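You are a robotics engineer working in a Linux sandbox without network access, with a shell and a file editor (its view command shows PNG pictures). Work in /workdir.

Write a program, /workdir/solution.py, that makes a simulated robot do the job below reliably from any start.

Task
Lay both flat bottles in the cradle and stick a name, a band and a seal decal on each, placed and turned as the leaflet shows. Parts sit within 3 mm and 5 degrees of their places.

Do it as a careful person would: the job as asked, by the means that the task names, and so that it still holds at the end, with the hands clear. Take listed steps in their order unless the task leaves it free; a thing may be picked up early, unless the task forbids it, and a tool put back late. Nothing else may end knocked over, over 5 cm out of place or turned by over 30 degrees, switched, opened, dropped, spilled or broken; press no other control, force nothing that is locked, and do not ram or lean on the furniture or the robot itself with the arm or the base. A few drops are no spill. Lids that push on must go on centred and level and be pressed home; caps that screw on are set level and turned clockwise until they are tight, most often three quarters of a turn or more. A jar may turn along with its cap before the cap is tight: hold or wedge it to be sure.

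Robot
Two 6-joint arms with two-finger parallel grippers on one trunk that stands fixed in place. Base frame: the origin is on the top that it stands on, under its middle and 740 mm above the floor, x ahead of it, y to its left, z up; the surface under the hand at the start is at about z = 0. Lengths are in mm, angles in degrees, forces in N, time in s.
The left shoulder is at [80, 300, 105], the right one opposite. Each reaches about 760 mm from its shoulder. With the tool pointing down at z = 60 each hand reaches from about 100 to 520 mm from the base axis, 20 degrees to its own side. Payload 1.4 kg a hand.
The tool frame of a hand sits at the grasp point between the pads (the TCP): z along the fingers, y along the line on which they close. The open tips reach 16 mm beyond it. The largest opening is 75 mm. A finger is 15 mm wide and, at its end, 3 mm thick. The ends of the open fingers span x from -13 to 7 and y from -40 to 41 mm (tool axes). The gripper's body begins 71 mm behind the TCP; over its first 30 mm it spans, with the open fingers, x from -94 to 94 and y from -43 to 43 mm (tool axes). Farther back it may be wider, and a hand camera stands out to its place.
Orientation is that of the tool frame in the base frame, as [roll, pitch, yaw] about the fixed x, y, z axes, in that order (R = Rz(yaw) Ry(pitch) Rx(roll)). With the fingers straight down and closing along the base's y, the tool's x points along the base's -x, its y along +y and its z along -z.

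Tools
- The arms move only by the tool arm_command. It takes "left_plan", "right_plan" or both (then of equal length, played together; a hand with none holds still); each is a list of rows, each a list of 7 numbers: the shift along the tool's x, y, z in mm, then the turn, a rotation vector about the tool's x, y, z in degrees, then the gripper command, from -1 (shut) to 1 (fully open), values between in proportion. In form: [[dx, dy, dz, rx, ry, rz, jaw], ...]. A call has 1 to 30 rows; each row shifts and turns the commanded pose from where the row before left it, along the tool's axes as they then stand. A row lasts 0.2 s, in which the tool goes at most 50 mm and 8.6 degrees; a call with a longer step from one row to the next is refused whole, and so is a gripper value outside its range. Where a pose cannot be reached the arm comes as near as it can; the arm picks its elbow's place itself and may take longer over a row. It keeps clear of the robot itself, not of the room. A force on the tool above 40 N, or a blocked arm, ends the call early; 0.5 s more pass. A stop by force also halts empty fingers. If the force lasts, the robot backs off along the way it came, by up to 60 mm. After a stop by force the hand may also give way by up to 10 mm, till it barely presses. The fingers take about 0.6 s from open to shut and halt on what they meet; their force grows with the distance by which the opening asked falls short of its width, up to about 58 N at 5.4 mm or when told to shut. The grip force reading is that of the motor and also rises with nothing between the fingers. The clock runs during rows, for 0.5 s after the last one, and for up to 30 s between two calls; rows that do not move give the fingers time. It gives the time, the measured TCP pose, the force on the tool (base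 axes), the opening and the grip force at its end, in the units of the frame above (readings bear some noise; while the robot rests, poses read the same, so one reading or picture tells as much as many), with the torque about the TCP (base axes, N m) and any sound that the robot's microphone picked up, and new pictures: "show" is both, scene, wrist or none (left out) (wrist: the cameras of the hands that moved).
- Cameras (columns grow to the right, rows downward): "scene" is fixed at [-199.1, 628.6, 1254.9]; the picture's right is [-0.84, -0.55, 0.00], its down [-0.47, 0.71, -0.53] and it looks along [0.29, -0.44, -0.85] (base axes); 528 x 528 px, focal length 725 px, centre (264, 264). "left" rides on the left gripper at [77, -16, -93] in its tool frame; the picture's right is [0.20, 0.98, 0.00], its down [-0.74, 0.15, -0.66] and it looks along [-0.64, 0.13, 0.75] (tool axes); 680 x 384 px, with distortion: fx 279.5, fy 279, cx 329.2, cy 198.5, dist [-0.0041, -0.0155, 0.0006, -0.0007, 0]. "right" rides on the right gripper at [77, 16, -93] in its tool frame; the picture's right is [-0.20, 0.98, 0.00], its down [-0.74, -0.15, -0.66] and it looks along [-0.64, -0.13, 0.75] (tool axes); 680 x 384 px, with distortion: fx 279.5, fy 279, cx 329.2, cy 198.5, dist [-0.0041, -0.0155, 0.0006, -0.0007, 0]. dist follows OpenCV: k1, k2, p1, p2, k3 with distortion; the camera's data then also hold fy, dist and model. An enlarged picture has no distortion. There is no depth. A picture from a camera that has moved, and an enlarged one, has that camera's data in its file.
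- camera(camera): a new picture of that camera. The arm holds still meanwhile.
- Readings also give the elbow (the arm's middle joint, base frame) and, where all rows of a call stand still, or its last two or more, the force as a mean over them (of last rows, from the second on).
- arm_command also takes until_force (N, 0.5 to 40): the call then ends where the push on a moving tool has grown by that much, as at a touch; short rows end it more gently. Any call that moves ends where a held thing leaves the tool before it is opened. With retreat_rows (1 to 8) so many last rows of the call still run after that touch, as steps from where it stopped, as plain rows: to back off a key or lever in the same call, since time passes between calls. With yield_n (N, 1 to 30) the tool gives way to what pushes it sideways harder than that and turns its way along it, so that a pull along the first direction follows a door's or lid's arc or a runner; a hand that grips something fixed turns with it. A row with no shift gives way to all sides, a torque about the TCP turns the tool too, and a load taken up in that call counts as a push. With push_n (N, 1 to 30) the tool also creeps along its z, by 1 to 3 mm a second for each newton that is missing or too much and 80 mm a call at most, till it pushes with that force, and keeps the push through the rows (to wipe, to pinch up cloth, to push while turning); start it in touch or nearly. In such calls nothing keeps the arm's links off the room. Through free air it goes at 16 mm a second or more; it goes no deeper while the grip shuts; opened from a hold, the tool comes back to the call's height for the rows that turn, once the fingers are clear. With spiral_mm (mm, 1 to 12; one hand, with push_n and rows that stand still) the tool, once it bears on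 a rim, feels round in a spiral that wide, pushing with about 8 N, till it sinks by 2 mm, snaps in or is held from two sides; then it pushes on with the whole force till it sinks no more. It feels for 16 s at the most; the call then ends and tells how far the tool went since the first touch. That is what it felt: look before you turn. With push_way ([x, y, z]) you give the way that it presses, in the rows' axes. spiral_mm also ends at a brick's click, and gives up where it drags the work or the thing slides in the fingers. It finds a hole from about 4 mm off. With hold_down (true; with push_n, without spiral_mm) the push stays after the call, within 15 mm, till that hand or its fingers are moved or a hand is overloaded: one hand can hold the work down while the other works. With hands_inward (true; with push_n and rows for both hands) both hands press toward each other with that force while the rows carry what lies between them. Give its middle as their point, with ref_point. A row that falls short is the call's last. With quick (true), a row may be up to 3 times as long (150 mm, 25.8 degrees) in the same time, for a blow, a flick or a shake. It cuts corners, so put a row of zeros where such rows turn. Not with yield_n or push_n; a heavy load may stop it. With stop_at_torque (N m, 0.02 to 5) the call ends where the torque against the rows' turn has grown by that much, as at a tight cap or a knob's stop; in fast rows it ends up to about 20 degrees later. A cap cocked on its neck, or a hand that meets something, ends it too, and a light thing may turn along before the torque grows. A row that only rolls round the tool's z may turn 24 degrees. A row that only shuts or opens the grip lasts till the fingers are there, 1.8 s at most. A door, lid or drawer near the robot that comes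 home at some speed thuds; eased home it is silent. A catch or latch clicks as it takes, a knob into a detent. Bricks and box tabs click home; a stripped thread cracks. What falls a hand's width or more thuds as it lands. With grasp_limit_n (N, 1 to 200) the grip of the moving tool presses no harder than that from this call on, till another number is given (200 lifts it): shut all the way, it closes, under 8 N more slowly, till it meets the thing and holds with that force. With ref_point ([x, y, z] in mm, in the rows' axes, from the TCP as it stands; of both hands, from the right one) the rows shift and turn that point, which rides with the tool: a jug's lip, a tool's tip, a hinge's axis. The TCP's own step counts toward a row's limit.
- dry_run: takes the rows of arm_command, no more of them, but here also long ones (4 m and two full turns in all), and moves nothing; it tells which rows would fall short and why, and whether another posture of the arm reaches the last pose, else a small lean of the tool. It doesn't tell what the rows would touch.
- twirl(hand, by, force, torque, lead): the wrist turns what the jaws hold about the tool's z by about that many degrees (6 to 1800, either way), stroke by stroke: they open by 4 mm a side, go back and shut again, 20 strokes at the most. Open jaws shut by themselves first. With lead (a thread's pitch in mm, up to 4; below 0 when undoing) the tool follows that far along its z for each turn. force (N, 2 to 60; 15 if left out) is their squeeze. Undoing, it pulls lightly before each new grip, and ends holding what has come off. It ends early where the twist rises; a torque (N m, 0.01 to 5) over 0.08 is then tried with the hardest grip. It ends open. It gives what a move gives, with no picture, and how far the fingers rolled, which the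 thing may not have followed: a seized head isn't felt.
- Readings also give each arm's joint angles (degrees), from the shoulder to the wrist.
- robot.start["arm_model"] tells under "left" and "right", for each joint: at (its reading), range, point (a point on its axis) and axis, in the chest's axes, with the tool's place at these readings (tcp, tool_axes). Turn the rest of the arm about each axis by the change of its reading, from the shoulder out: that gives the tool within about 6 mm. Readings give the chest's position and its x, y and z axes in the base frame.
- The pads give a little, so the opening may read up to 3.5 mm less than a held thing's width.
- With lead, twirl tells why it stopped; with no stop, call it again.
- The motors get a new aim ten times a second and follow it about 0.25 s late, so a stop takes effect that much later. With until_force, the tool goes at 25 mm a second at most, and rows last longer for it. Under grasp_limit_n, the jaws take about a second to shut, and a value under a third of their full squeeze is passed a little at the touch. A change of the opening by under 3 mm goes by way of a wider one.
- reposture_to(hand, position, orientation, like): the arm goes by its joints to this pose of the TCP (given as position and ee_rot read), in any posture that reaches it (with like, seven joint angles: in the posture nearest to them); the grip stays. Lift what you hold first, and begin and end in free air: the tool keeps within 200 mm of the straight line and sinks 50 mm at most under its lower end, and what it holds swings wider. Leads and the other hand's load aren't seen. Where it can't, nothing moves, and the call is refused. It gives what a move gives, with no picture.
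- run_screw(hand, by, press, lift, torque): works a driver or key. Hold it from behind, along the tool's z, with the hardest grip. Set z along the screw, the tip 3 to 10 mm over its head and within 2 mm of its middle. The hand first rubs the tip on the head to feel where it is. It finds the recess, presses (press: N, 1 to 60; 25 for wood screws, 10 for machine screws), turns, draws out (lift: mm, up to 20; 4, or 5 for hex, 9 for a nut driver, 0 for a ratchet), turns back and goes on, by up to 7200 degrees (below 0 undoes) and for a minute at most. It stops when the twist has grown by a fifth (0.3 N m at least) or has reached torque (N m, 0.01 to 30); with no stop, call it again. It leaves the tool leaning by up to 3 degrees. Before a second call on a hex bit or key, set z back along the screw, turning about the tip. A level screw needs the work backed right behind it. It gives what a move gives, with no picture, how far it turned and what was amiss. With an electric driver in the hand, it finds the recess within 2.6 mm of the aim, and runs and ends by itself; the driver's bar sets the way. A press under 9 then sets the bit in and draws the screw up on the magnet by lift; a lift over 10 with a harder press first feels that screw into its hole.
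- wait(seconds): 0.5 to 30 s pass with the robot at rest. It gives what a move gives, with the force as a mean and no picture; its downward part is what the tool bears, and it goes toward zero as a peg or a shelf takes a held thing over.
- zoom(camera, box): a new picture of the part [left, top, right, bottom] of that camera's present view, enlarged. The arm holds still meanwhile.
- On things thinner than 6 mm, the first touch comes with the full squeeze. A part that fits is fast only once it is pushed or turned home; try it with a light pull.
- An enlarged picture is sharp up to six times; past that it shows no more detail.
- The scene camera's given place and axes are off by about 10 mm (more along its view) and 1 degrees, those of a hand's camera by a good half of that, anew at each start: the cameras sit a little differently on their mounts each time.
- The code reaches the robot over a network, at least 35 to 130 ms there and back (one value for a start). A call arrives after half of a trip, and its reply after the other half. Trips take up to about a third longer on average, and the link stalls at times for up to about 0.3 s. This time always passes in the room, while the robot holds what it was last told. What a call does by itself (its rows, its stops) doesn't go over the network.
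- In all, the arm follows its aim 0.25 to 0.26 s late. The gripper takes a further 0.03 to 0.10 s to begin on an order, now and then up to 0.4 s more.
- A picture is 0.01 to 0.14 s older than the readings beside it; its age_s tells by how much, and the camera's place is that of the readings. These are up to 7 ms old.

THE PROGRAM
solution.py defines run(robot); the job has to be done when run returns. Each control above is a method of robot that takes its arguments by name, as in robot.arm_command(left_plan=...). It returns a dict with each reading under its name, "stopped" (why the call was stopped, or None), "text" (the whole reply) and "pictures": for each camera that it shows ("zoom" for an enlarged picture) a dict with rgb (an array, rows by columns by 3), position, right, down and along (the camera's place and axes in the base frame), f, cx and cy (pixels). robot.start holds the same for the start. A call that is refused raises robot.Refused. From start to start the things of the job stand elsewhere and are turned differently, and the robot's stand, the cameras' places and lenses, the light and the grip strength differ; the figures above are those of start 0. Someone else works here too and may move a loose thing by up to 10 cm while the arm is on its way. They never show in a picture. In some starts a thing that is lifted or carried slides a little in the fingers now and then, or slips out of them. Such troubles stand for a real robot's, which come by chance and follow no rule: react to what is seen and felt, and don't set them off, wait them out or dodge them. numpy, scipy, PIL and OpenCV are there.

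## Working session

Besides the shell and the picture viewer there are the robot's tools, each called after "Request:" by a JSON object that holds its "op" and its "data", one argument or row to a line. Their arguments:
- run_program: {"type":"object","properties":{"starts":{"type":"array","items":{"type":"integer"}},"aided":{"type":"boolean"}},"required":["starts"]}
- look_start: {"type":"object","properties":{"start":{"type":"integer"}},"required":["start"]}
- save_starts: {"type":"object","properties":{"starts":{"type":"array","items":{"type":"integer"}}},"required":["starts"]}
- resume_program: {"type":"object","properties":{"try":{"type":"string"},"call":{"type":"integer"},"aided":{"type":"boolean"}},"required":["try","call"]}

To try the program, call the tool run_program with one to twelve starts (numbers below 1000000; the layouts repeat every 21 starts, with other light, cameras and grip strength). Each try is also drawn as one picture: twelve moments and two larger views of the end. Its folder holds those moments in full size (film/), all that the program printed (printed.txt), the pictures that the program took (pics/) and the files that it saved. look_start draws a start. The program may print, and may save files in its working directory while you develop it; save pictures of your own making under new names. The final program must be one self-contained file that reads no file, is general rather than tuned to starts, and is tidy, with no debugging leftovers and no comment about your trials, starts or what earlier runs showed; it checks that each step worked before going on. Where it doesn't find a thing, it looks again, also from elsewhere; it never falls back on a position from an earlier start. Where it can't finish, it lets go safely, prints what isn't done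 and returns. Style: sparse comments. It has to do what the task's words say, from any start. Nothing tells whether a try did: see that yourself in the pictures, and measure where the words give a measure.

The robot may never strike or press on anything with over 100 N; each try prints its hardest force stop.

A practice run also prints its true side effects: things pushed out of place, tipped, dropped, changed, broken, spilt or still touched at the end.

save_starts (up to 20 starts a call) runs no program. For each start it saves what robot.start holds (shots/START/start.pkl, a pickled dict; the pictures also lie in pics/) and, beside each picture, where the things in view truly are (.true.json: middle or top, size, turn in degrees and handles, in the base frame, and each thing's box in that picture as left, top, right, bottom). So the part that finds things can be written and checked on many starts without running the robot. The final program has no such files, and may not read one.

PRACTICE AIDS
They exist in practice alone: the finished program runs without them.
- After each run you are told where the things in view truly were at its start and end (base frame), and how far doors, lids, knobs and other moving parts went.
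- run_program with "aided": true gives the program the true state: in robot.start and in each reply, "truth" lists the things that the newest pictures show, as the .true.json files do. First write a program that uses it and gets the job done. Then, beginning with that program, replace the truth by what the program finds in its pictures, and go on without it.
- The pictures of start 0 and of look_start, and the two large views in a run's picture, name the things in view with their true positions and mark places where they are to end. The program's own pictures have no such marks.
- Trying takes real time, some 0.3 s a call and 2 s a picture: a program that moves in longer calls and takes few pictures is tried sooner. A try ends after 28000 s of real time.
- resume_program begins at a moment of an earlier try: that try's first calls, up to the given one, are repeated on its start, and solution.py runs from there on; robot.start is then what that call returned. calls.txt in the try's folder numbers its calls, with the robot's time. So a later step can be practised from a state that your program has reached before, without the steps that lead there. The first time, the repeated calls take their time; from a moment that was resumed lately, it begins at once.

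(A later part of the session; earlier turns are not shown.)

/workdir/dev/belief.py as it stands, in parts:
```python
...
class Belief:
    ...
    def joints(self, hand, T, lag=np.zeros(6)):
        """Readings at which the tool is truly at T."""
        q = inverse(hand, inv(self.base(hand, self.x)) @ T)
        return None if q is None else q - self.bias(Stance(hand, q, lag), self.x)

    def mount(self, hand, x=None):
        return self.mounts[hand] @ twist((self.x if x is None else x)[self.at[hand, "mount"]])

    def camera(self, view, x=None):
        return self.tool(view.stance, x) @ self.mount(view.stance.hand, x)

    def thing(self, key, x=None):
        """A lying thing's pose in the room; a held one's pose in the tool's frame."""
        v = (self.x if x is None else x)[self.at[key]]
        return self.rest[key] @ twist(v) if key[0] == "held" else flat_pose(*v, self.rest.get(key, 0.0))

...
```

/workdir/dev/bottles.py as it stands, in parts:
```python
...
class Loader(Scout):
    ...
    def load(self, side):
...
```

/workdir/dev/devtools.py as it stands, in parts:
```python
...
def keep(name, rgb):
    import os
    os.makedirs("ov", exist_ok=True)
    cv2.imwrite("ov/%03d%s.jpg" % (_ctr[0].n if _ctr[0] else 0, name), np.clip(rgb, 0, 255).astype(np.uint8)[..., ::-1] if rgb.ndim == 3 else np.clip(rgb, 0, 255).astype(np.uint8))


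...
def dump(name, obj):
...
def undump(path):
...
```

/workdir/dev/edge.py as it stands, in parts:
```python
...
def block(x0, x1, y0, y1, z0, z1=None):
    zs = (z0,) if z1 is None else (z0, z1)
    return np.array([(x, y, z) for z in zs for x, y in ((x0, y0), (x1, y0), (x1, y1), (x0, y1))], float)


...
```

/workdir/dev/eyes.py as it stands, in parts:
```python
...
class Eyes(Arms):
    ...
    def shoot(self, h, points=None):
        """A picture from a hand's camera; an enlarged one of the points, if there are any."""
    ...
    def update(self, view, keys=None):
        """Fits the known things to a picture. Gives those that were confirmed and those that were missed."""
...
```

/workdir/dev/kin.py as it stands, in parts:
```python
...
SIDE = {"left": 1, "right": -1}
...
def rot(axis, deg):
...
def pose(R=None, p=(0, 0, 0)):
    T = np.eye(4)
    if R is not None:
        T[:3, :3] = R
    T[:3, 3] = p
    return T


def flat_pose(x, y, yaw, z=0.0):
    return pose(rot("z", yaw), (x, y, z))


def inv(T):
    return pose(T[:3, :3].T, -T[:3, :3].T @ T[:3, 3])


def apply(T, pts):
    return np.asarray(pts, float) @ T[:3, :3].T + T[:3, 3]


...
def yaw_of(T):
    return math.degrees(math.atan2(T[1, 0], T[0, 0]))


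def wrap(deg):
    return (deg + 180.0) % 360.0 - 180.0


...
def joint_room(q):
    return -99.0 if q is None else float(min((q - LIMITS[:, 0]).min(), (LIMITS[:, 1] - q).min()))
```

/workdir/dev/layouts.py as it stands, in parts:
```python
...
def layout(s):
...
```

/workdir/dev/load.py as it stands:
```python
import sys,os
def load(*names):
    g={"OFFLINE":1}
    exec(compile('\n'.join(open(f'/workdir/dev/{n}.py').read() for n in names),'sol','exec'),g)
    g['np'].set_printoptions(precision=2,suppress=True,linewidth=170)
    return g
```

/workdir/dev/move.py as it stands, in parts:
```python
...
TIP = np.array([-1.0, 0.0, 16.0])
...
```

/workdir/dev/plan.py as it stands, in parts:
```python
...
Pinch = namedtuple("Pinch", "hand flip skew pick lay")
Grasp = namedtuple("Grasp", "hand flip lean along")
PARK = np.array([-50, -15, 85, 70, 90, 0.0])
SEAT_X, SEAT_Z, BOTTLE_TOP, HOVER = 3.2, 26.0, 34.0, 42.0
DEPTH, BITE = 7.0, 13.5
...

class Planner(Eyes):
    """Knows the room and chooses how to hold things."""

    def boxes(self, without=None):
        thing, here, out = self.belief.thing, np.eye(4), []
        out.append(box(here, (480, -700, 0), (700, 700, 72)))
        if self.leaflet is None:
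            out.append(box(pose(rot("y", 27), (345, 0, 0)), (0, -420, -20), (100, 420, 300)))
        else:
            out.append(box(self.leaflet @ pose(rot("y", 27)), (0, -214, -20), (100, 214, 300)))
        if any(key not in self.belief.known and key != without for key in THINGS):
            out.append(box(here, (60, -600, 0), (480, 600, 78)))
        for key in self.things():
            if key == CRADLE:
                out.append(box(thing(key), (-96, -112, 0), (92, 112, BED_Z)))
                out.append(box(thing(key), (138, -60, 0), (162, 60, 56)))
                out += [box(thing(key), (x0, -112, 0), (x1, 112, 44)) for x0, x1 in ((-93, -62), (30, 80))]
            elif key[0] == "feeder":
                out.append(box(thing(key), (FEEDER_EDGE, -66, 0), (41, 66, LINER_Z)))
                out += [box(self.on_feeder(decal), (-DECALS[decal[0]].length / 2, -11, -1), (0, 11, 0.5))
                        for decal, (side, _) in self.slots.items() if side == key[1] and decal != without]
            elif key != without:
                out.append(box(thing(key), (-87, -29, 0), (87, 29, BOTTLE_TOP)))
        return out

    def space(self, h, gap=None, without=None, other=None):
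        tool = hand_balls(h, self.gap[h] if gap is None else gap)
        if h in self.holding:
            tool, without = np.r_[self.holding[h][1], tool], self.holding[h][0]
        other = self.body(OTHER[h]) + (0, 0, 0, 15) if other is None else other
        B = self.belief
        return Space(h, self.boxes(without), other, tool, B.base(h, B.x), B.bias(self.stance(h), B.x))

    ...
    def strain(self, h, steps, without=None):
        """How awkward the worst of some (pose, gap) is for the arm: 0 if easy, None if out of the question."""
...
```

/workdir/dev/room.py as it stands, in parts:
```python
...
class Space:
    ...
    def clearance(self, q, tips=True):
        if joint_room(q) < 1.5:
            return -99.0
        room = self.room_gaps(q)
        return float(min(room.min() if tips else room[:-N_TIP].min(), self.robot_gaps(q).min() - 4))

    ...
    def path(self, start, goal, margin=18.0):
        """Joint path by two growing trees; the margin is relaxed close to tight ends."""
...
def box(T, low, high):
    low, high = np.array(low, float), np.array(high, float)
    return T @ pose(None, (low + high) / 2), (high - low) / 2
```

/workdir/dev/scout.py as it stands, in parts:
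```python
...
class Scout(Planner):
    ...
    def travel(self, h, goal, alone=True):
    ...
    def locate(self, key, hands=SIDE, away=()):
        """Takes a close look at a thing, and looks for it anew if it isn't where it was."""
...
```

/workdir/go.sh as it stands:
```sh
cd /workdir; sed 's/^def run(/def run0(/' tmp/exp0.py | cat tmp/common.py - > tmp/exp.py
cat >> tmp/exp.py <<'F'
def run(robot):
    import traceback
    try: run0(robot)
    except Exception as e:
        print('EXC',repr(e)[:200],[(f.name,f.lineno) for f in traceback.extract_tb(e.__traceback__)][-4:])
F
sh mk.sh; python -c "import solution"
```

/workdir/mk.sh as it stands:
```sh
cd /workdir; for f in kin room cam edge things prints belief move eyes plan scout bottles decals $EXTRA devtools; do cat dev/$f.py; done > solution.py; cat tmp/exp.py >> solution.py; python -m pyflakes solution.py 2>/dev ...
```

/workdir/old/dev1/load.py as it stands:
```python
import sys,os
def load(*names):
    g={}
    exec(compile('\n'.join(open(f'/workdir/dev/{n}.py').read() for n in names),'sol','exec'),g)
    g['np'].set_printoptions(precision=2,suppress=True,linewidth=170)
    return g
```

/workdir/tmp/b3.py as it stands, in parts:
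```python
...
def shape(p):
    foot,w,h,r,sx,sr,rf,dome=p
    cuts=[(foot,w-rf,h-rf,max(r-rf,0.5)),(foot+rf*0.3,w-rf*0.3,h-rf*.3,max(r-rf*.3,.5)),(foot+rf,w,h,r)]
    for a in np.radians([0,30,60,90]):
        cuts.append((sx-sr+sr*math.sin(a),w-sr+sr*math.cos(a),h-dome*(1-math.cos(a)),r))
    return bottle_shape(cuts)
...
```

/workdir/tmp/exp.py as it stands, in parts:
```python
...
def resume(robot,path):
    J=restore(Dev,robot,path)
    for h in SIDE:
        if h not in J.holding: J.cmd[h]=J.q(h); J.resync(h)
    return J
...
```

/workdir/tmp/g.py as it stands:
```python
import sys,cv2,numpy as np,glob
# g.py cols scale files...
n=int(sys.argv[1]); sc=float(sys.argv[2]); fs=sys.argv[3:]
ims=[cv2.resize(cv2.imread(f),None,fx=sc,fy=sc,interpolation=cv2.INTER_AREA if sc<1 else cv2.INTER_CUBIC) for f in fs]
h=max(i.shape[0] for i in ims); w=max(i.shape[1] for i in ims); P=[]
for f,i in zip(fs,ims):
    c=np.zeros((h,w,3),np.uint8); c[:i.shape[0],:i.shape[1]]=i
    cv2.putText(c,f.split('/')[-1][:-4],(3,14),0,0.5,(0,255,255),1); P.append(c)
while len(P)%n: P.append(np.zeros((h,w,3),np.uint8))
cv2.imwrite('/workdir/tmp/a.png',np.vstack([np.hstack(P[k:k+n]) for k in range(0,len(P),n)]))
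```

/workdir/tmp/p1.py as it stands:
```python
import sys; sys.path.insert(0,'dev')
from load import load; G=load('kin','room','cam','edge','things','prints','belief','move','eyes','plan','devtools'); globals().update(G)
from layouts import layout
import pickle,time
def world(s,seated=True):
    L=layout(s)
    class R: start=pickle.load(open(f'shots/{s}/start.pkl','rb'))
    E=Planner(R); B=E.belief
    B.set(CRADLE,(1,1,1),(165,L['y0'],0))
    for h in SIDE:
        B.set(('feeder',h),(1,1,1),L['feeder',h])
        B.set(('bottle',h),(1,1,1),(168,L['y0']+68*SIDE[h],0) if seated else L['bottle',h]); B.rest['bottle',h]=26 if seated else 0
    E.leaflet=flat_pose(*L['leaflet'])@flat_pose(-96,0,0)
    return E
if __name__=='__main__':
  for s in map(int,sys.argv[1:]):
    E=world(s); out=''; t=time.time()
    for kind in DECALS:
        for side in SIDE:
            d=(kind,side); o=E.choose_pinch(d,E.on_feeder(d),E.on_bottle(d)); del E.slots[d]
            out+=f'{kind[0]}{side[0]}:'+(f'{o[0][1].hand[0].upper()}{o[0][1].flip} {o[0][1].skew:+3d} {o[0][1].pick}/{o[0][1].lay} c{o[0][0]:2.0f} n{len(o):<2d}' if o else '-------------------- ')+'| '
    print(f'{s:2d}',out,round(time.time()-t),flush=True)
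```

```bash
cd /workdir && (python tmp/p1.py 0 1 2 3 4 5 6 7 8 9 > tmp/t1.txt & python tmp/p1.py 10 11 12 13 14 15 16 17 18 19 > tmp/t2.txt; wait; cat tmp/t1.txt tmp/t2.txt); cat dev/layouts.py; ls runs | tail -5; ls runs/058*/ov | head -30
```

```text
 0 nl:R1  +0 50/65 c 9 n2 | nr:R1  +0 70/65 c27 n2 | bl:L0  +0 50/50 c 0 n3 | br:-------------------- | sl:L0  +0 50/50 c10 n6 | sr:-------------------- |  9
 1 nl:R1  +0 50/55 c 9 n2 | nr:R1  +0 50/65 c 6 n1 | bl:L0  +0 50/50 c 0 n2 | br:R1  +0 50/80 c37 n3 | sl:L0  +0 50/80 c32 n5 | sr:R0 +30 50/70 c23 n5 |  7
 2 nl:-------------------- | nr:R1  +0 70/65 c30 n2 | bl:-------------------- | br:-------------------- | sl:-------------------- | sr:R0 +15 55/75 c28 n2 |  7
 3 nl:-------------------- | nr:R1  +0 50/65 c11 n2 | bl:-------------------- | br:L0  +0 50/70 c13 n5 | sl:R1  +0 45/85 c48 n1 | sr:R1 -15 55/90 c60 n1 |  8
 4 nl:L0  +0 70/65 c21 n1 | nr:R1  +0 55/65 c12 n2 | bl:-------------------- | br:R1  +0 50/85 c36 n2 | sl:L0 +15 55/50 c 6 n2 | sr:R0 +30 55/70 c24 n4 |  8
 5 nl:L0  +0 50/65 c 6 n1 | nr:-------------------- | bl:L0  +0 55/50 c 2 n5 | br:-------------------- | sl:L0 +15 50/50 c 5 n3 | sr:-------------------- |  8
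 6 nl:L0  +0 55/65 c 7 n2 | nr:R1  +0 65/65 c12 n1 | bl:L1  +0 50/55 c 1 n6 | br:R1 -15 55/90 c43 n3 | sl:L1  +0 55/50 c 1 n5 | sr:R1  +0 55/85 c43 n1 |  9
 7 nl:R1  +0 55/65 c19 n1 | nr:-------------------- | bl:R1  +0 55/85 c47 n1 | br:-------------------- | sl:L1 -30 40/55 c32 n3 | sr:R0 +15 50/75 c25 n1 |  8
 8 nl:L0  +0 60/65 c10 n2 | nr:-------------------- | bl:L0 +30 55/55 c31 n1 | br:-------------------- | sl:L0 +15 50/65 c17 n1 | sr:-------------------- |  7
 9 nl:-------------------- | nr:R1  +0 55/65 c12 n2 | bl:-------------------- | br:R1  +0 50/85 c37 n2 | sl:-------------------- | sr:R0 +30 50/70 c24 n4 |  6
10 nl:L0  +0 65/65 c12 n1 | nr:R1  +0 60/65 c14 n2 | bl:-------------------- | br:R1  +0 50/85 c36 n2 | sl:L0 +15 55/50 c16 n4 | sr:R1  +0 55/80 c26 n4 |  9
11 nl:L0  +0 60/65 c 9 n2 | nr:-------------------- | bl:L0  +0 55/60 c11 n5 | br:L0  +0 35/35 c22 n2 | sl:L1 -30 55/55 c15 n4 | sr:-------------------- |  7
12 nl:L0  +0 50/65 c 6 n2 | nr:R1  +0 50/65 c11 n2 | bl:L0  +0 55/50 c 5 n2 | br:R1  +0 50/85 c36 n3 | sl:L0 +15 50/50 c 5 n4 | sr:R0 +30 50/70 c23 n4 |  7
13 nl:L0  +0 70/65 c18 n1 | nr:R1  +0 50/65 c 6 n2 | bl:R0 +30 40/90 c91 n1 | br:L0  +0 50/35 c10 n4 | sl:L0 +15 55/65 c23 n3 | sr:L0  +0 50/45 c 5 n3 |  7
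14 nl:L0  +0 50/65 c 6 n2 | nr:R1  +0 70/65 c26 n1 | bl:L1  +0 50/55 c 1 n6 | br:R1  +0 50/85 c43 n2 | sl:L1  +0 55/50 c 2 n5 | sr:-------------------- |  8
15 nl:R1  +0 40/65 c19 n1 | nr:R1  +0 50/65 c11 n2 | bl:R1  +0 40/85 c51 n1 | br:R1  +0 50/85 c36 n2 | sl:L0  +0 55/50 c19 n3 | sr:R0 +30 50/70 c23 n4 |  9
16 nl:L0  +0 70/65 c24 n2 | nr:L0  +0 35/60 c 9 n2 | bl:L1  +0 55/55 c 2 n3 | br:L0  +0 50/35 c10 n4 | sl:L1 -30 55/55 c30 n1 | sr:L0  +0 30/45 c19 n4 |  8
17 nl:L0  +0 50/65 c 6 n1 | nr:R1  +0 65/65 c17 n2 | bl:L0  +0 50/50 c 0 n4 | br:L0  +0 55/70 c22 n3 | sl:L0 +15 50/50 c 5 n5 | sr:-------------------- |  8
18 nl:L0  +0 60/65 c 9 n2 | nr:R1  +0 60/65 c11 n1 | bl:L0 +30 55/55 c27 n1 | br:R1  +0 55/85 c44 n3 | sl:L0 +15 50/65 c17 n1 | sr:R0 +30 55/75 c26 n5 |  7
19 nl:L0  +0 50/65 c 6 n1 | nr:R1  +0 70/65 c17 n1 | bl:L0 +15 55/60 c13 n4 | br:-------------------- | sl:L0 +15 50/65 c25 n3 | sr:-------------------- |  6
import json
import functools
@functools.cache
def layout(s):
    T={}
    for c in ['scene','left','right']:
        for t in json.load(open(f'/workdir/shots/{s}/pics/000_{c}.true.json'))['things']:
            T[(t['name'],tuple(t['centre']))]=t
    L={'y0':{2:-60}.get(s)}
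    for (n,c),t in T.items():
        if n=='decal squeegee': L['y0']=c[1]
    for (n,c),t in T.items():
        h='left' if c[1]>L['y0'] else 'right'
        if n=='decal feeder': L['feeder',h]=(c[0],c[1],t['yaw']+90)
        if n=='flat red bottle': L['bottle',h]=(c[0],c[1],t['yaw']+90)
        if n=='leaflet': L['leaflet']=(c[0],c[1],t['yaw']+90)
        for k in ('name','band','seal'):
            if n.endswith(k+' decal'): L[k,h]=c[:2]
    return L
054_start4
055_start4
056_start4
057_start4
058_start4
141.jpg
145.jpg
147spy_over.jpg
149spy_n15.jpg
151spy_n28.jpg
153spy_n28.jpg
155spy_n28.jpg
157spy_n28.jpg
159spy_up.jpg
```

```bash
cd /workdir && python tmp/g.py 2 1 runs/058_start4/ov/141.jpg runs/058_start4/ov/145.jpg shots/2/pics/000_scene.png shots/7/pics/000_scene.png; cat runs/058_start4/printed.txt | cut -c1-250
```

```text
over [228.3 180.6  75.9] 176 [-0.5, 0.7, 0.1] [([229.0, 176.0, 38.0], -94.0, 0)]
t: 235.7 None
n15 [230.8 181.7  74.3] 177 [-5.2, -0.1, 13.7] [([229.0, 176.0, 38.0], -94.0, 0)]
t: 239.0 None
n28 [232.6 181.9  73.6] 178 [-5.0, -3.5, 24.9] [([229.0, 176.0, 38.0], -94.0, 0)]
t: 242.2 None
n28 [242.2 181.1  73.7] -168 [-0.3, -2.4, 29.2] [([229.0, 177.0, 38.0], -94.0, 0)]
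t: 245.4 None
n28 [244.2 183.7  77.6] -166 [-1.4, -6.7, 27.7] [([229.0, 177.0, 38.0], -94.0, 0)]
t: 248.7 None
n28 [240.5 184.1  76.9] -166 [1.0, -3.8, 31.0] [([229.0, 177.0, 38.0], -94.0, 0)]
up [251.6 201.8  78.5] -168 [-1.1, 0.1, -0.2] [([229.0, 177.0, 38.0], -94.0, 0)]
```

View /workdir/tmp/a.png

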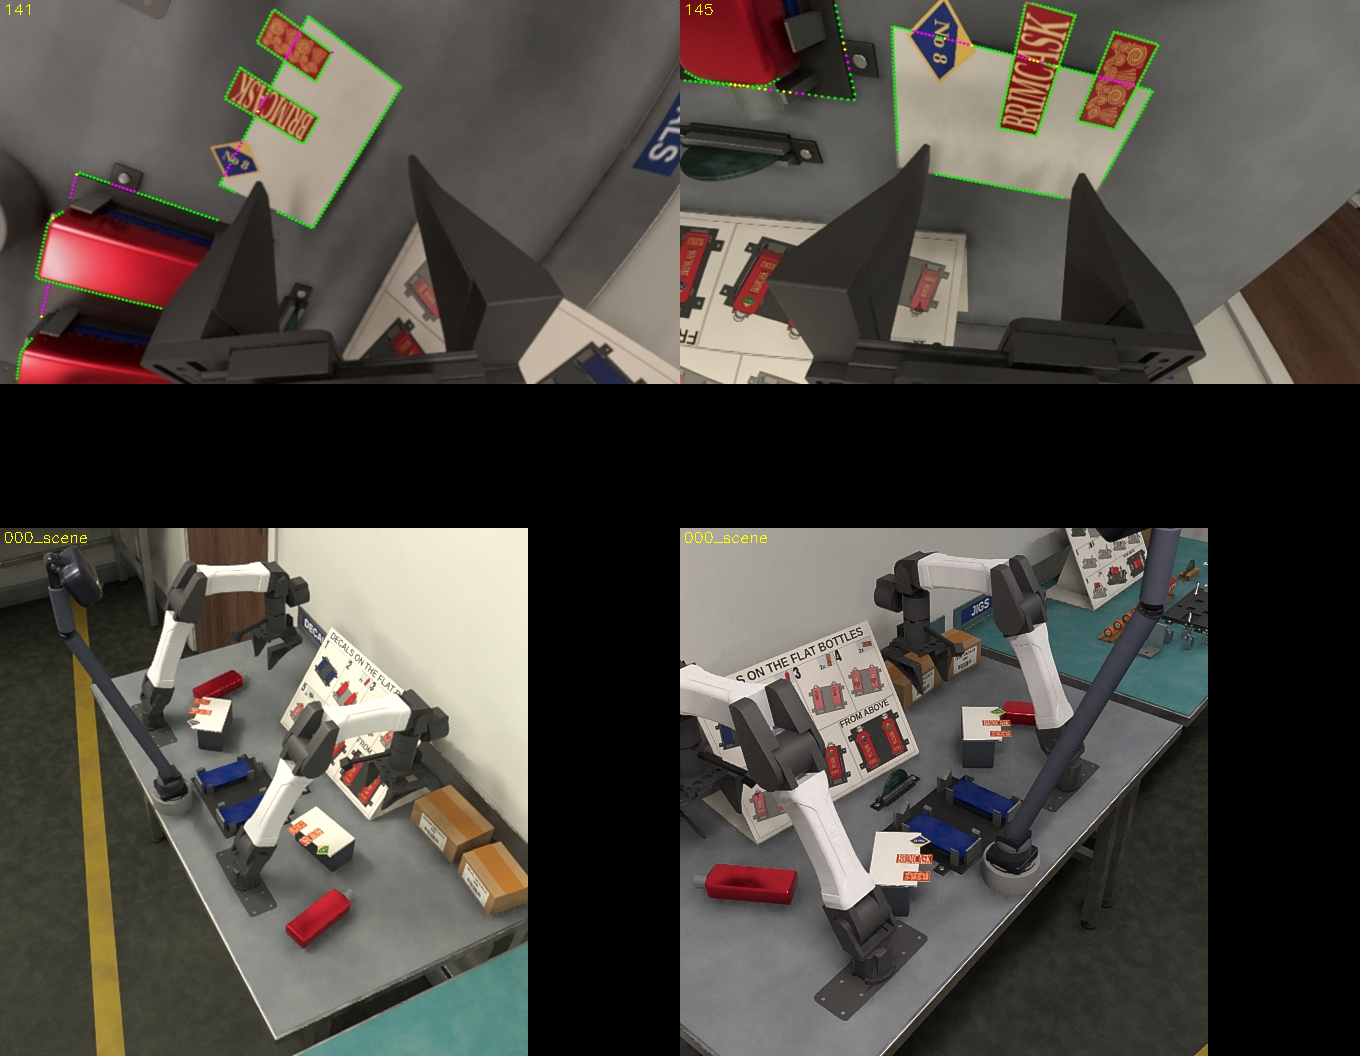

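```bash
cd /workdir && cat > tmp/crop.py <<'E'
import json,cv2,numpy as np,glob
out=[]
for s in range(20):
    for c in ('scene','left','right'):
        J=json.load(open(f'shots/{s}/pics/000_{c}.true.json'))
        im=cv2.imread(f'shots/{s}/pics/000_{c}.png')
        for t in J['things']:
            if t['name']=='decal feeder':
                if s==0: print(t)
                l,tp,r,b=t['box']
                if l>3 and tp>3 and r<im.shape[1]-3 and b<im.shape[0]-3:
                    x,y=(l+r)//2,(tp+b)//2; h=max(r-l,b-tp)//2+8
                    p=cv2.getRectSubPix(im,(2*h,2*h),(x,y)); p=cv2.resize(p,(220,220),interpolation=cv2.INTER_CUBIC)
                    p=(255*(p/255.)**0.6).astype(np.uint8); cv2.putText(p,f'{s}{c}',(2,12),0,.45,(0,255,255)); out.append(p)
out=out[:42]
while len(out)%7: out.append(out[0]*0)
cv2.imwrite('tmp/a.png',np.vstack([np.hstack(out[k:k+7]) for k in range(0,len(out),7)]))
E
python tmp/crop.py
```

```text
{'name': 'decal feeder', 'centre': [244.0, -303.0, 38.0], 'size': [132.0, 81.0, 75.0], 'yaw': -103.0, 'tilt': 0, 'foot_top_z': [0.0, 75.0], 'box': [283, 111, 352, 180]}
{'name': 'decal feeder', 'centre': [294.0, 105.0, 38.0], 'size': [132.0, 81.0, 75.0], 'yaw': -60.0, 'tilt': 0, 'foot_top_z': [0.0, 75.0], 'box': [170, 235, 213, 311]}
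{'name': 'decal feeder', 'centre': [244.0, -303.0, 38.0], 'size': [132.0, 81.0, 75.0], 'yaw': -103.0, 'tilt': 0, 'foot_top_z': [0.0, 75.0]}Traceback (most recent call last):
  File "/workdir/tmp/crop.py", line 10, in <module>
    l,tp,r,b=t['box']
             ~^^^^^^^
KeyError: 'box'
```

View /workdir/tmp/a.png

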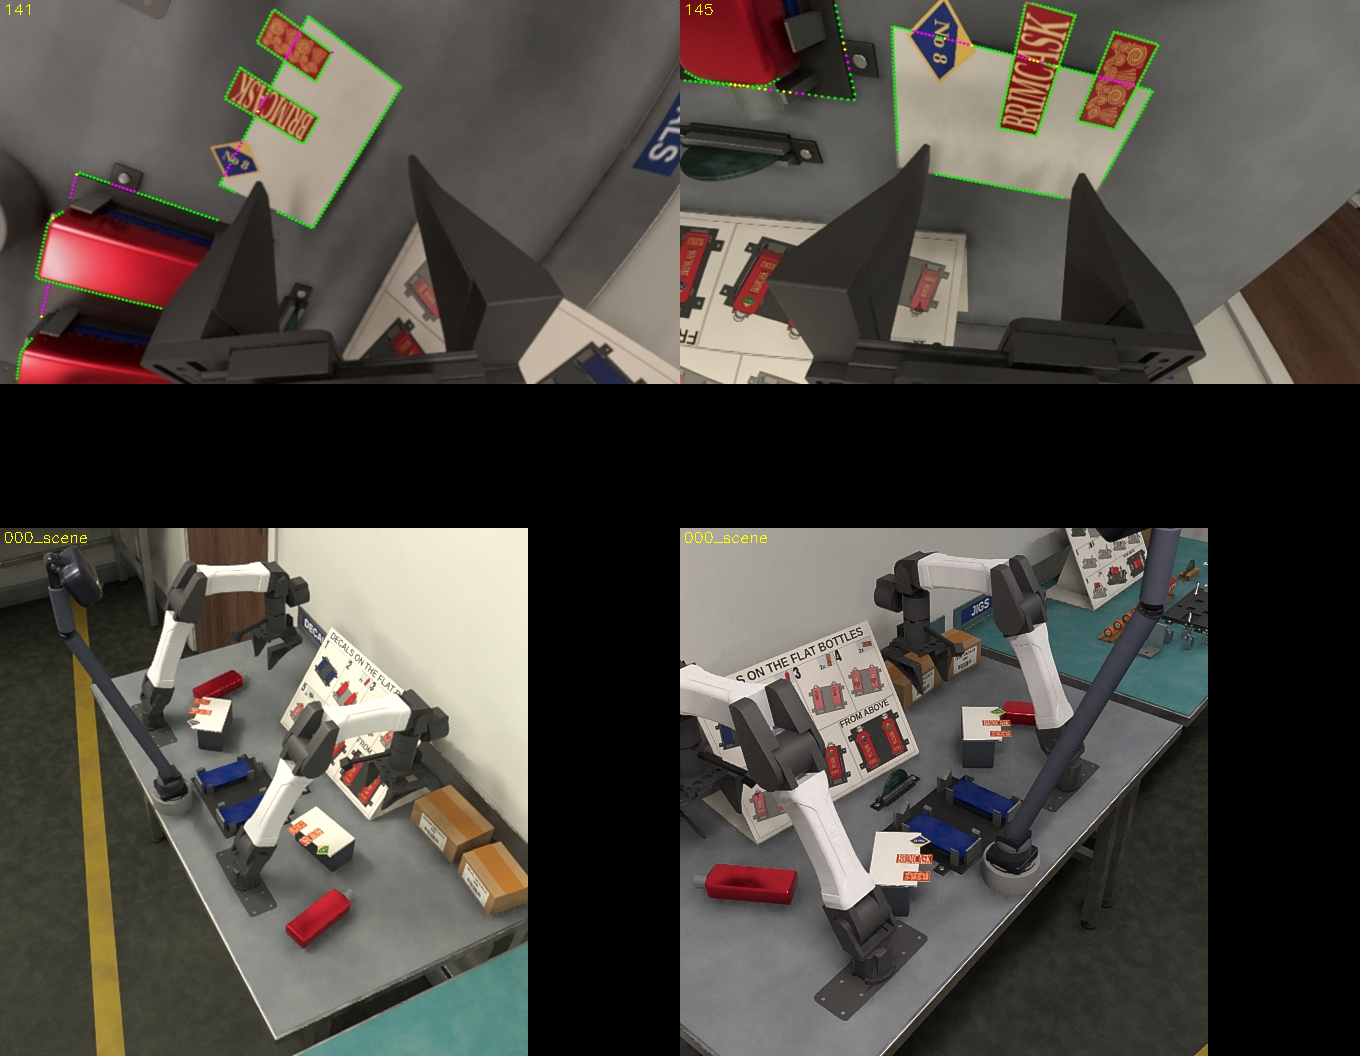

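```bash
cd /workdir && sed -i "s/if t\['name'\]=='decal feeder':/if t['name']=='decal feeder' and 'box' in t:/; /if s==0: print/d" tmp/crop.py && python tmp/crop.py
```

```text
(no output)
```

View /workdir/tmp/a.png

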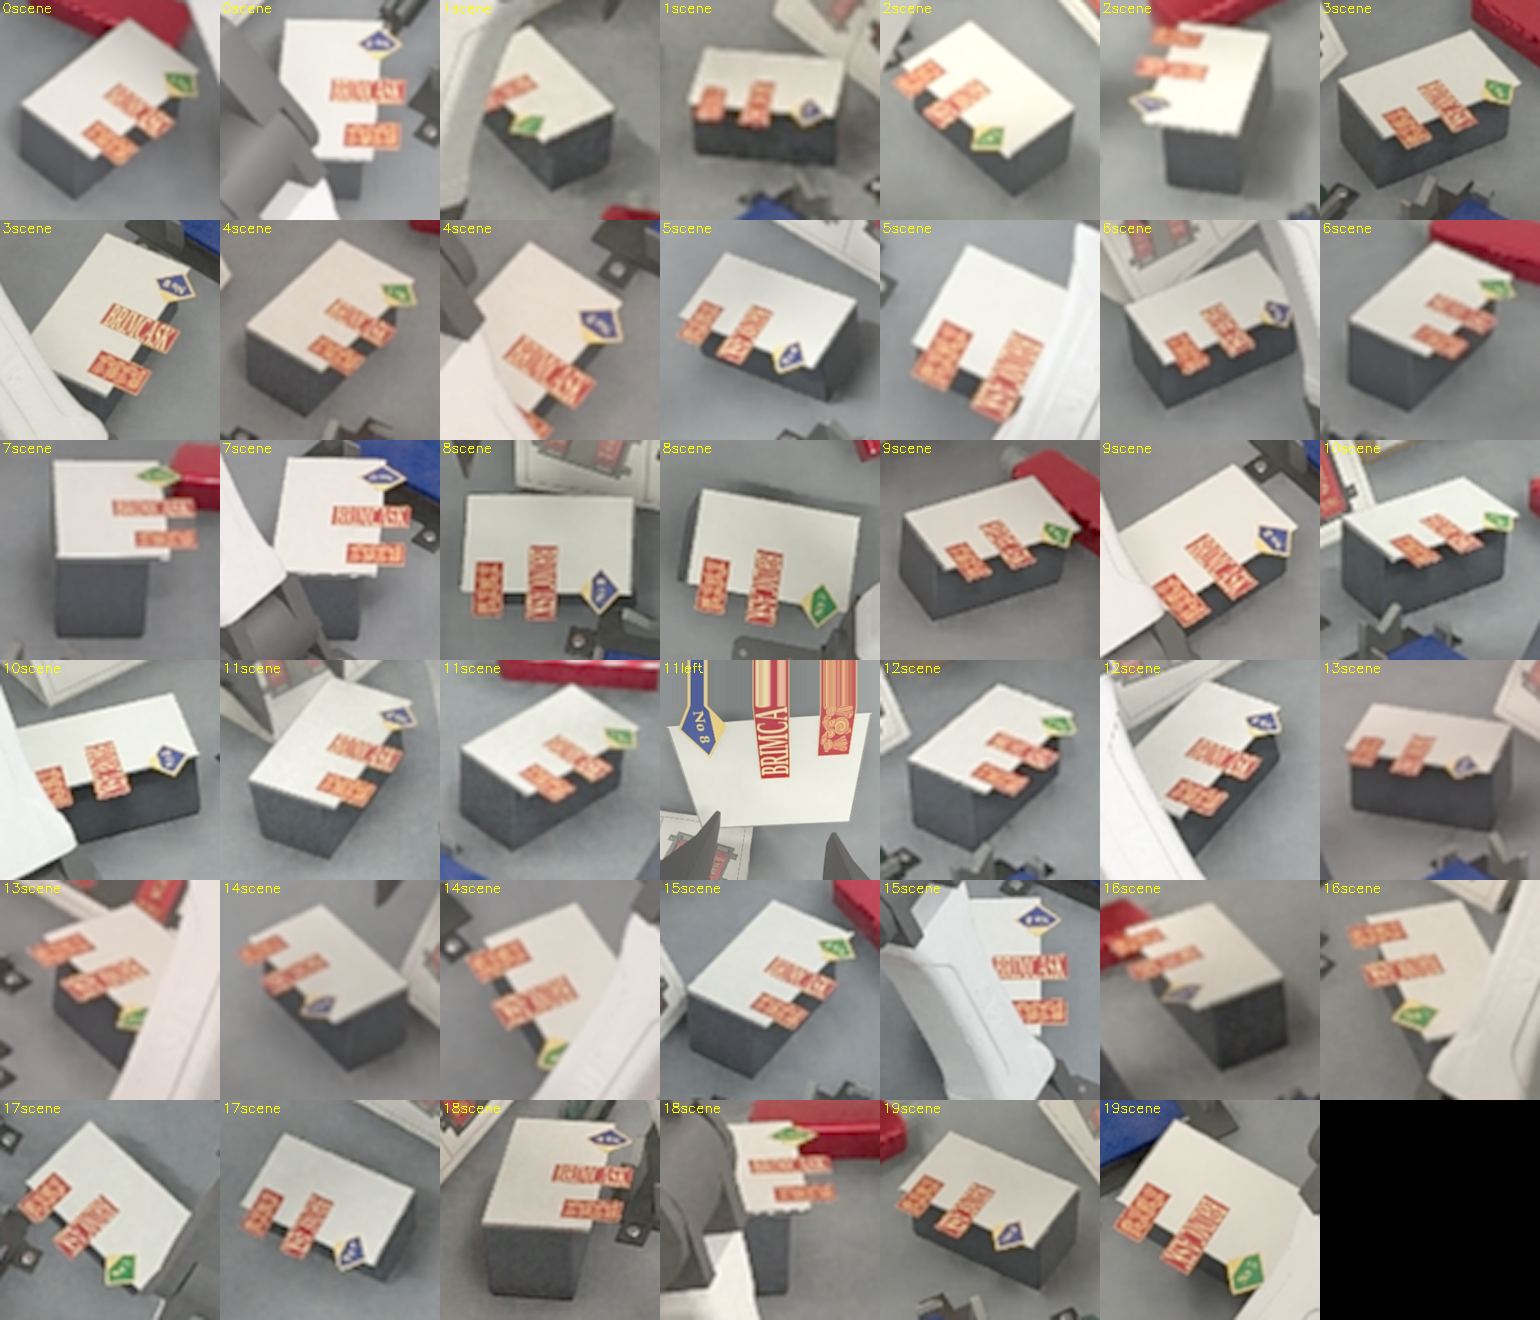

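```bash
cd /workdir && cat > tmp/exp0.py <<'E'
def run(robot):
    J=resume(robot,'/workdir/runs/046_start4/bottles.pkl')
    key=('feeder','left'); h='left'
    J.locate(key); F=J.belief.thing(key); mount=J.belief.mount(h); out=[]
    for n,(az,el) in enumerate(((90,25),(125,25),(60,30),(160,35))):
        best=None
        for _ in range(4000):
            a,e,d=az+J.rng.uniform(-10,10),el+J.rng.uniform(-8,12),J.rng.uniform(150,230)
            D=F[:3,:3]@rot('z',a+180)@rot('y',90+e)
            C=pose(D@rot('z',J.rng.uniform(0,360))@rot('x',J.rng.uniform(-22,0)),apply(F,(0,0,40))-D[:,2]*d)
            q=J.belief.joints(h,C@inv(mount))
            if joint_room(q)>4 and J.space(h).clearance(q)>20 and (best is None or e<best[0]): best=e,q
        if best is None: print('none',az); continue
        J.travel(h,best[1]); J.update(J.shoot(h)); v=J.shoot(h,apply(F,block(-50,50,-70,70,0,80)))
        keep('side%d'%n,v.rgb); out.append((v.rgb,v.f,v.c,inv(J.belief.camera(v))@J.belief.thing(key)))
    dump('sides',out)
E
sh go.sh
```

```text
(no output)
```

Request:
{"op": "resume_program", "data": {
  "try": "046_start4",
  "call": 137,
  "aided": true
}}

```text
start 4: the program ran to its end; ended at 268 s after 16 calls; force stops 0; side effects: none; picture: runs/059_start4/film.png
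truly, at the start (base frame, mm): flat red bottle middle [314.0, 345.0, 17.0], turned -78.0 degrees; band decal middle [194.0, 223.0, 75.0], turned -4.0 degrees; name decal middle [197.0, 182.0, 75.0], turned -94.0 degrees; blue seal decal middle [187.0, 138.0, 75.0], turned -4.0 degrees; flat red bottle middle [270.0, -455.0, 17.0], turned -71.0 degrees; band decal middle [266.0, -183.0, 75.0], turned -7.0 degrees; name decal middle [267.0, -225.0, 75.0], turned -97.0 degrees; green seal decal middle [255.0, -269.0, 75.0], turned -7.0 degrees; decal feeder middle [299.0, -232.0, 38.0], turned -97.0 degrees; name decal carton middle [560.0, -390.0, 35.0], turned -87.0 degrees; decal feeder middle [229.0, 176.0, 38.0], turned -94.0 degrees; leaflet middle [512.0, -58.0, 133.0], turned -87.0 degrees; decal squeegee middle [315.0, -60.0, 30.0], turned -90.0 degrees; seal decal carton middle [550.0, -565.0, 35.0], turned -95.0 degrees
truly, at the end (base frame, mm): flat red bottle middle [169.0, 9.0, 43.0], turned -90.0 degrees; band decal middle [194.0, 223.0, 75.0], turned -4.0 degrees; name decal middle [197.0, 182.0, 75.0], turned -94.0 degrees; blue seal decal middle [187.0, 138.0, 75.0], turned -4.0 degrees; flat red bottle middle [168.0, -127.0, 43.0], turned -90.0 degrees; band decal middle [266.0, -183.0, 75.0], turned -7.0 degrees; name decal middle [267.0, -225.0, 75.0], turned -97.0 degrees; green seal decal middle [255.0, -269.0, 75.0], turned -7.0 degrees; decal feeder middle [229.0, 176.0, 38.0], turned -94.0 degrees; decal squeegee middle [315.0, -60.0, 30.0], turned -90.0 degrees; decal feeder middle [299.0, -232.0, 38.0], turned -97.0 degrees; seal decal carton middle [550.0, -565.0, 35.0], turned -95.0 degrees; leaflet middle [512.0, -58.0, 133.0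], turned -87.0 degrees; name decal carton middle [560.0, -390.0, 35.0], turned -87.0 degrees
none 90
```

```bash
cd /workdir && cat > tmp/sd.py <<'E'
import sys; sys.path.insert(0,'tmp')
from p1 import *
out=undump('runs/059_start4/sides.pkl'); ims=[]
for rgb,f,c,T in out:
    im=(255*(rgb[...,::-1]/255.)**0.6).astype(np.uint8).copy()
    for B,col in ((block(-25.4,40.6,-66,66,0,72),(0,255,0)),(block(-40.7,40.6,-66,66,72),(0,255,255))):
        P=apply(T,B); uv=P[:,:2]/P[:,2:]*f+c
        for u in uv: cv2.circle(im,tuple(u.round().astype(int)),2,col,-1)
    ims.append(im)
cv2.imwrite('tmp/a.png',np.vstack(ims))
E
python tmp/sd.py
```

```text
(no output)
```

View /workdir/tmp/a.png

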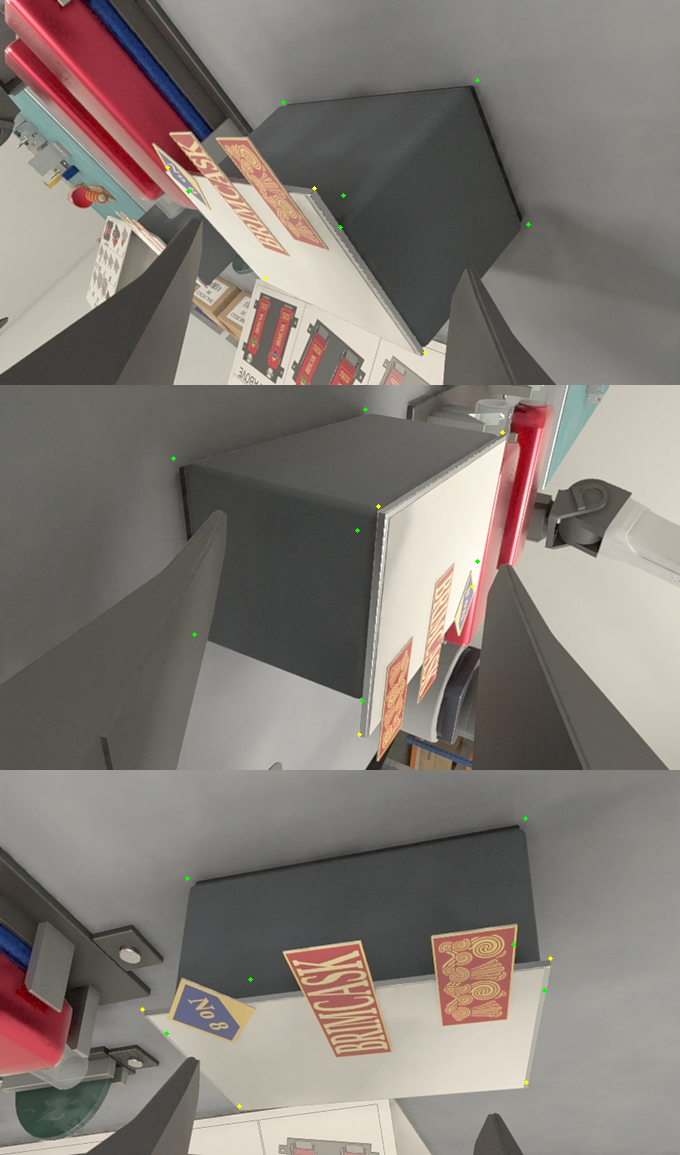

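```bash
cd /workdir && cat > tmp/sd2.py <<'E'
import sys; sys.path.insert(0,'tmp')
from p1 import *
out=undump('runs/059_start4/sides.pkl')
def hit(n,uv,axis,val):
    rgb,f,c,T=out[n]; C=inv(T); d=C[:3,:3]@np.r_[(np.array(uv)-c)/f,1]; t=(val-C[axis,3])/d[axis]; return (C[:3,3]+t*d).round(1)
print('view2 bottom front corners z=2',hit(2,(192,885-770),2,2),hit(2,(524,829-770),2,2),hit(2,(350,857-770),2,2))
print('view1 y=65: front top',hit(1,(359,697-385),1,65),'front mid',hit(1,(260,660-385),1,65),'plate',hit(1,(362,735-385),1,65),hit(1,(368,737-385),1,65), 'back',hit(1,(378,512-385),1,65))
print('view1 back silhouette',hit(1,(280,440-385),2,2),hit(1,(182,466-385),2,1))
print('view0 y=65',hit(0,(470,290),1,65),hit(0,(500,250),1,65),hit(0,(380,95),2,2))
E
python tmp/sd2.py
```

```text
view2 bottom front corners z=2 [-23.7 -64.6   2. ] [-22.7  65.9   2. ] [-23.8   1.7   2. ]
view1 y=65: front top [-25.7  65.   70.3] front mid [-26.4  65.   30. ] plate [-41.7  65.   72.6] [-41.4  65.   74.9] back [38.7 65.  71.6]
view1 back silhouette [37.8 11.5  2. ] [37.7 63.5  1. ]
view0 y=65 [39.3 65.  40.1] [38.3 65.  18.3] [-24.8  16.9   2. ]
```

```bash
cd /workdir && cat >> tmp/sd2.py <<'E'
F=flat_pose(229,176,-4)
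for nm,pts in (('cradle tab',((95,940),(128,927),(163,958),(135,980))),('sq tab',((135,1045),(158,1060),(138,1075)))):
    print(nm,[ (apply(F,hit(2,(u,v-770),2,3))-(165,-60,0)).round().tolist() for u,v in pts])
E
python tmp/sd2.py | tail -2; python - <<'E'
import sys; sys.path.insert(0,'/workdir/dev')
from layouts import layout
for s in range(20): print(s,layout(s)['y0'],layout(s)['leaflet'],[(h[0],layout(s).get(('bottle',h))) for h in ('left','right')])
E
ls runs/046_start4/ov | head -30
```

```text
cradle tab [[51.0, 112.0, 3.0], [48.0, 133.0, 3.0], [71.0, 136.0, 3.0], [81.0, 111.0, 3.0]]
sq tab [[137.0, 69.0, 3.0], [158.0, 71.0, 3.0], [173.0, 44.0, 3.0]]
0 -60.0 (511.0, -38.0, -7.0) [('l', (265.0, 335.0, 30.0)), ('r', (325.0, -428.0, 0.0))]
1 -10.0 (496.0, 77.0, -7.0) [('l', (241.0, 342.0, 28.0)), ('r', (241.0, -416.0, 33.0))]
2 -60 (488.0, -57.0, 4.0) [('l', (293.0, 352.0, 13.0)), ('r', (167.0, -470.0, 16.0))]
3 -60.0 (502.0, -46.0, 4.0) [('l', (280.0, 294.0, -8.0)), ('r', (299.0, -386.0, -13.0))]
4 -60.0 (512.0, -58.0, 3.0) [('l', (314.0, 345.0, 12.0)), ('r', (270.0, -455.0, 19.0))]
5 -10.0 (508.0, 80.0, -6.0) [('l', (250.0, 411.0, -12.0)), ('r', (214.0, -400.0, 14.0))]
6 40.0 (504.0, 72.0, 5.0) [('l', (137.0, 461.0, 14.0)), ('r', (302.0, -356.0, 15.0))]
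7 -60.0 (485.0, -1.0, -7.0) [('l', (345.0, 309.0, 31.0)), ('r', (247.0, -464.0, 29.0))]
8 40.0 (448.0, 37.0, 1.0) [('l', (241.0, 347.0, 25.0)), ('r', (356.0, -270.0, 26.0))]
9 -60.0 (530.0, -30.0, 2.0) [('l', (248.0, 301.0, 2.0)), ('r', (318.0, -441.0, -2.0))]
10 -60.0 (492.0, -56.0, 3.0) [('l', (255.0, 325.0, -1.0)), ('r', (272.0, -406.0, -16.0))]
11 40.0 (488.0, 77.0, 4.0) [('l', (135.0, 467.0, -3.0)), ('r', (297.0, -353.0, 33.0))]
12 -60.0 (530.0, -24.0, 1.0) [('l', (271.0, 341.0, 22.0)), ('r', (115.0, -485.0, 11.0))]
13 40.0 (513.0, 109.0, -1.0) [('l', (129.0, 470.0, -16.0)), ('r', (279.0, -267.0, 7.0))]
14 40.0 (507.0, 36.0, 1.0) [('l', (120.0, 464.0, -19.0)), ('r', (324.0, -354.0, -2.0))]
15 -60.0 (496.0, -4.0, -1.0) [('l', (211.0, 353.0, -25.0)), ('r', (288.0, -381.0, -30.0))]
16 40.0 (481.0, 42.0, -3.0) [('l', (250.0, 444.0, -10.0)), ('r', (329.0, -350.0, -12.0))]
17 -60.0 (525.0, 30.0, -2.0) [('l', (248.0, 346.0, 17.0)), ('r', (232.0, -425.0, -29.0))]
18 40.0 (496.0, 167.0, -5.0) [('l', (279.0, 387.0, 43.0)), ('r', (243.0, -385.0, 18.0))]
19 40.0 (516.0, 125.0, -1.0) [('l', (229.0, 364.0, 8.0)), ('r', (302.0, -304.0, -4.0))]
014.jpg
023.jpg
025.jpg
027.jpg
030.jpg
032.jpg
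034.jpg
035.jpg
035print.jpg
037.jpg
038.jpg
038print.jpg
040.jpg
041.jpg
041print.jpg
044.jpg
045.jpg
045print.jpg
048.jpg
052.jpg
055.jpg
057.jpg
062.jpg
064.jpg
071.jpg
078.jpg
085.jpg
092.jpg
095.jpg
100.jpg
```

```bash
cd /workdir && python - <<'E'
import re
s=open('dev/plan.py').read()
s=s.replace('''            elif key[0] == "feeder":
                out.append''','''            elif key == without:
                continue
            elif key[0] == "feeder":
                out.append''').replace('''            elif key != without:
                out.append(box(thing(key), (-87''','''            else:
                out.append(box(thing(key), (-87''')
s=s.replace('''Grasp = namedtuple("Grasp", "hand flip lean along")
''','''Grasp = namedtuple("Grasp", "hand flip lean along")
Hold = namedtuple("Hold", "hand end tilt")
''')
s=s.replace('''class Planner(Eyes):''','''def hold_pose(feeder, hold, out=0.0):
    """The fingers reach round one end of a feeder's body, under the plate that juts out over it."""
    depth, tilt = 34 - 0.3 * hold.tilt, math.radians(hold.tilt)
    height = min(40, 65 - (depth + 1) * math.tan(tilt) - 7 / math.cos(tilt))
    R = rot("z", -90 * hold.end) @ rot("y", 90 + hold.tilt) @ rot("z", 180)
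    return feeder @ pose(R, (7, hold.end * (65 - depth + out), height + 0.3 * max(out - depth, 0)) - R @ TIP)


def between(A, B, share):
    """A place part of the way from one place on the table to another."""
    return flat_pose(*(A + (B - A) * share)[:2, 3], yaw_of(A) + share * wrap(yaw_of(B) - yaw_of(A)))


def apart(A, B):
    return float(np.linalg.norm((A - B)[:2, 3])), abs(wrap(yaw_of(A) - yaw_of(B)))


class Planner(Eyes):''')
open('dev/plan.py','w').write(s)
E
cat > tmp/p5.py <<'E'
import sys; sys.path.insert(0,'tmp')
from p1 import *
for s in map(int,sys.argv[1:]):
    E=world(s); y0=layout(s)['y0']
    for side in SIDE:
        key=('feeder',side); F=E.belief.thing(key); G=flat_pose(300,F[1,3],0); row=f'{s:2d} {side[0]} {layout(s)[key]} '
        for h,end,tilt in itertools.product(SIDE,(1,-1),(65,55,45,35)):
            H=Hold(h,end,tilt); a=E.strain(h,[(hold_pose(F,H,o),75) for o in (0,35)],key); b=E.strain(h,[(hold_pose(G,H,o),75) for o in (0,35)],key)
            if a is not None: row+=f'{h[0]}{"+-"[end<0]}{tilt}:{a:.0f}/{"-" if b is None else round(b)} '
        print(row)
print(hold_pose(np.eye(4),Hold('left',1,55)))
E
python tmp/p5.py 0 2 3 4 5 7 8 9 10 11 13 14 17 19
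```

```text
 0 l (294.0, 105.0, 30.0) 
 0 r (244.0, -303.0, -13.0) r-65:0/0 r-55:0/0 r-45:0/3 r-35:7/- 
 2 l (191.0, 183.0, -37.0) l+65:0/0 l+55:0/0 l+45:0/0 l+35:11/7 
 2 r (256.0, -303.0, 14.0) r-65:0/0 r-55:0/0 
 3 l (174.0, 163.0, 9.0) 
 3 r (291.0, -209.0, -24.0) r-65:0/0 r-55:0/0 r-45:0/0 r-35:8/7 
 4 l (229.0, 176.0, -4.0) l+65:0/0 l+55:0/0 l+45:0/0 l+35:7/7 
 4 r (299.0, -232.0, -7.0) r-65:0/0 r-55:0/0 r-45:0/0 r-35:7/7 
 5 l (296.0, 174.0, 6.0) l+65:0/0 l+55:0/0 l+45:0/0 l+35:7/7 
 5 r (211.0, -250.0, 3.0) r-65:0/0 r-55:0/0 r-45:0/0 r-35:7/7 
 7 l (140.0, 148.0, 35.0) 
 7 r (264.0, -287.0, 37.0) r-65:0/0 
 8 l (277.0, 193.0, 11.0) l+65:0/0 l+55:0/0 l+45:0/0 l+35:7/6 
 8 r (156.0, -208.0, 1.0) 
 9 l (158.0, 181.0, -2.0) 
 9 r (302.0, -307.0, -17.0) r-65:0/0 r-55:0/0 r-45:0/4 r-35:7/- 
10 l (233.0, 173.0, -18.0) l+65:0/0 l+55:0/0 l+45:0/0 l+35:7/7 
10 r (293.0, -227.0, -7.0) r-65:0/0 r-55:0/0 r-45:0/0 r-35:7/7 
11 l (289.0, 286.0, 17.0) l+65:0/0 l+55:0/0 l+45:0/0 l+35:6/- 
11 r (194.0, -183.0, -9.0) 
13 l (271.0, 241.0, 32.0) l+65:0/0 l+55:0/0 l+45:0/0 l+35:7/7 
13 r (323.0, -128.0, -12.0) r-65:0/0 r-55:0/0 r-45:0/0 r-35:7/7 
14 l (334.0, 247.0, -1.0) l+65:0/0 l+55:0/0 l+45:0/0 l+35:7/7 
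14 r (237.0, -196.0, -13.0) r-65:0/0 r-55:0/0 r-45:0/0 r-35:7/7 
17 l (307.0, 181.0, 4.0) l+65:0/0 l+55:0/0 l+45:0/0 l+35:7/7 
17 r (283.0, -224.0, -16.0) r-65:0/0 r-55:0/0 r-45:0/0 r-35:7/7 
19 l (300.0, 204.0, 30.0) l+65:0/0 l+55:0/0 l+45:0/0 l+35:8/7 
19 r (188.0, -151.0, 28.0) r-65:0/0 r-55:0/0 r-45:0/0 r-35:7/7 
[[ 0.   -1.    0.    7.  ]
 [-0.82 -0.   -0.57 55.86]
 [ 0.57  0.   -0.82 40.06]
 [ 0.    0.    0.    1.  ]]
```

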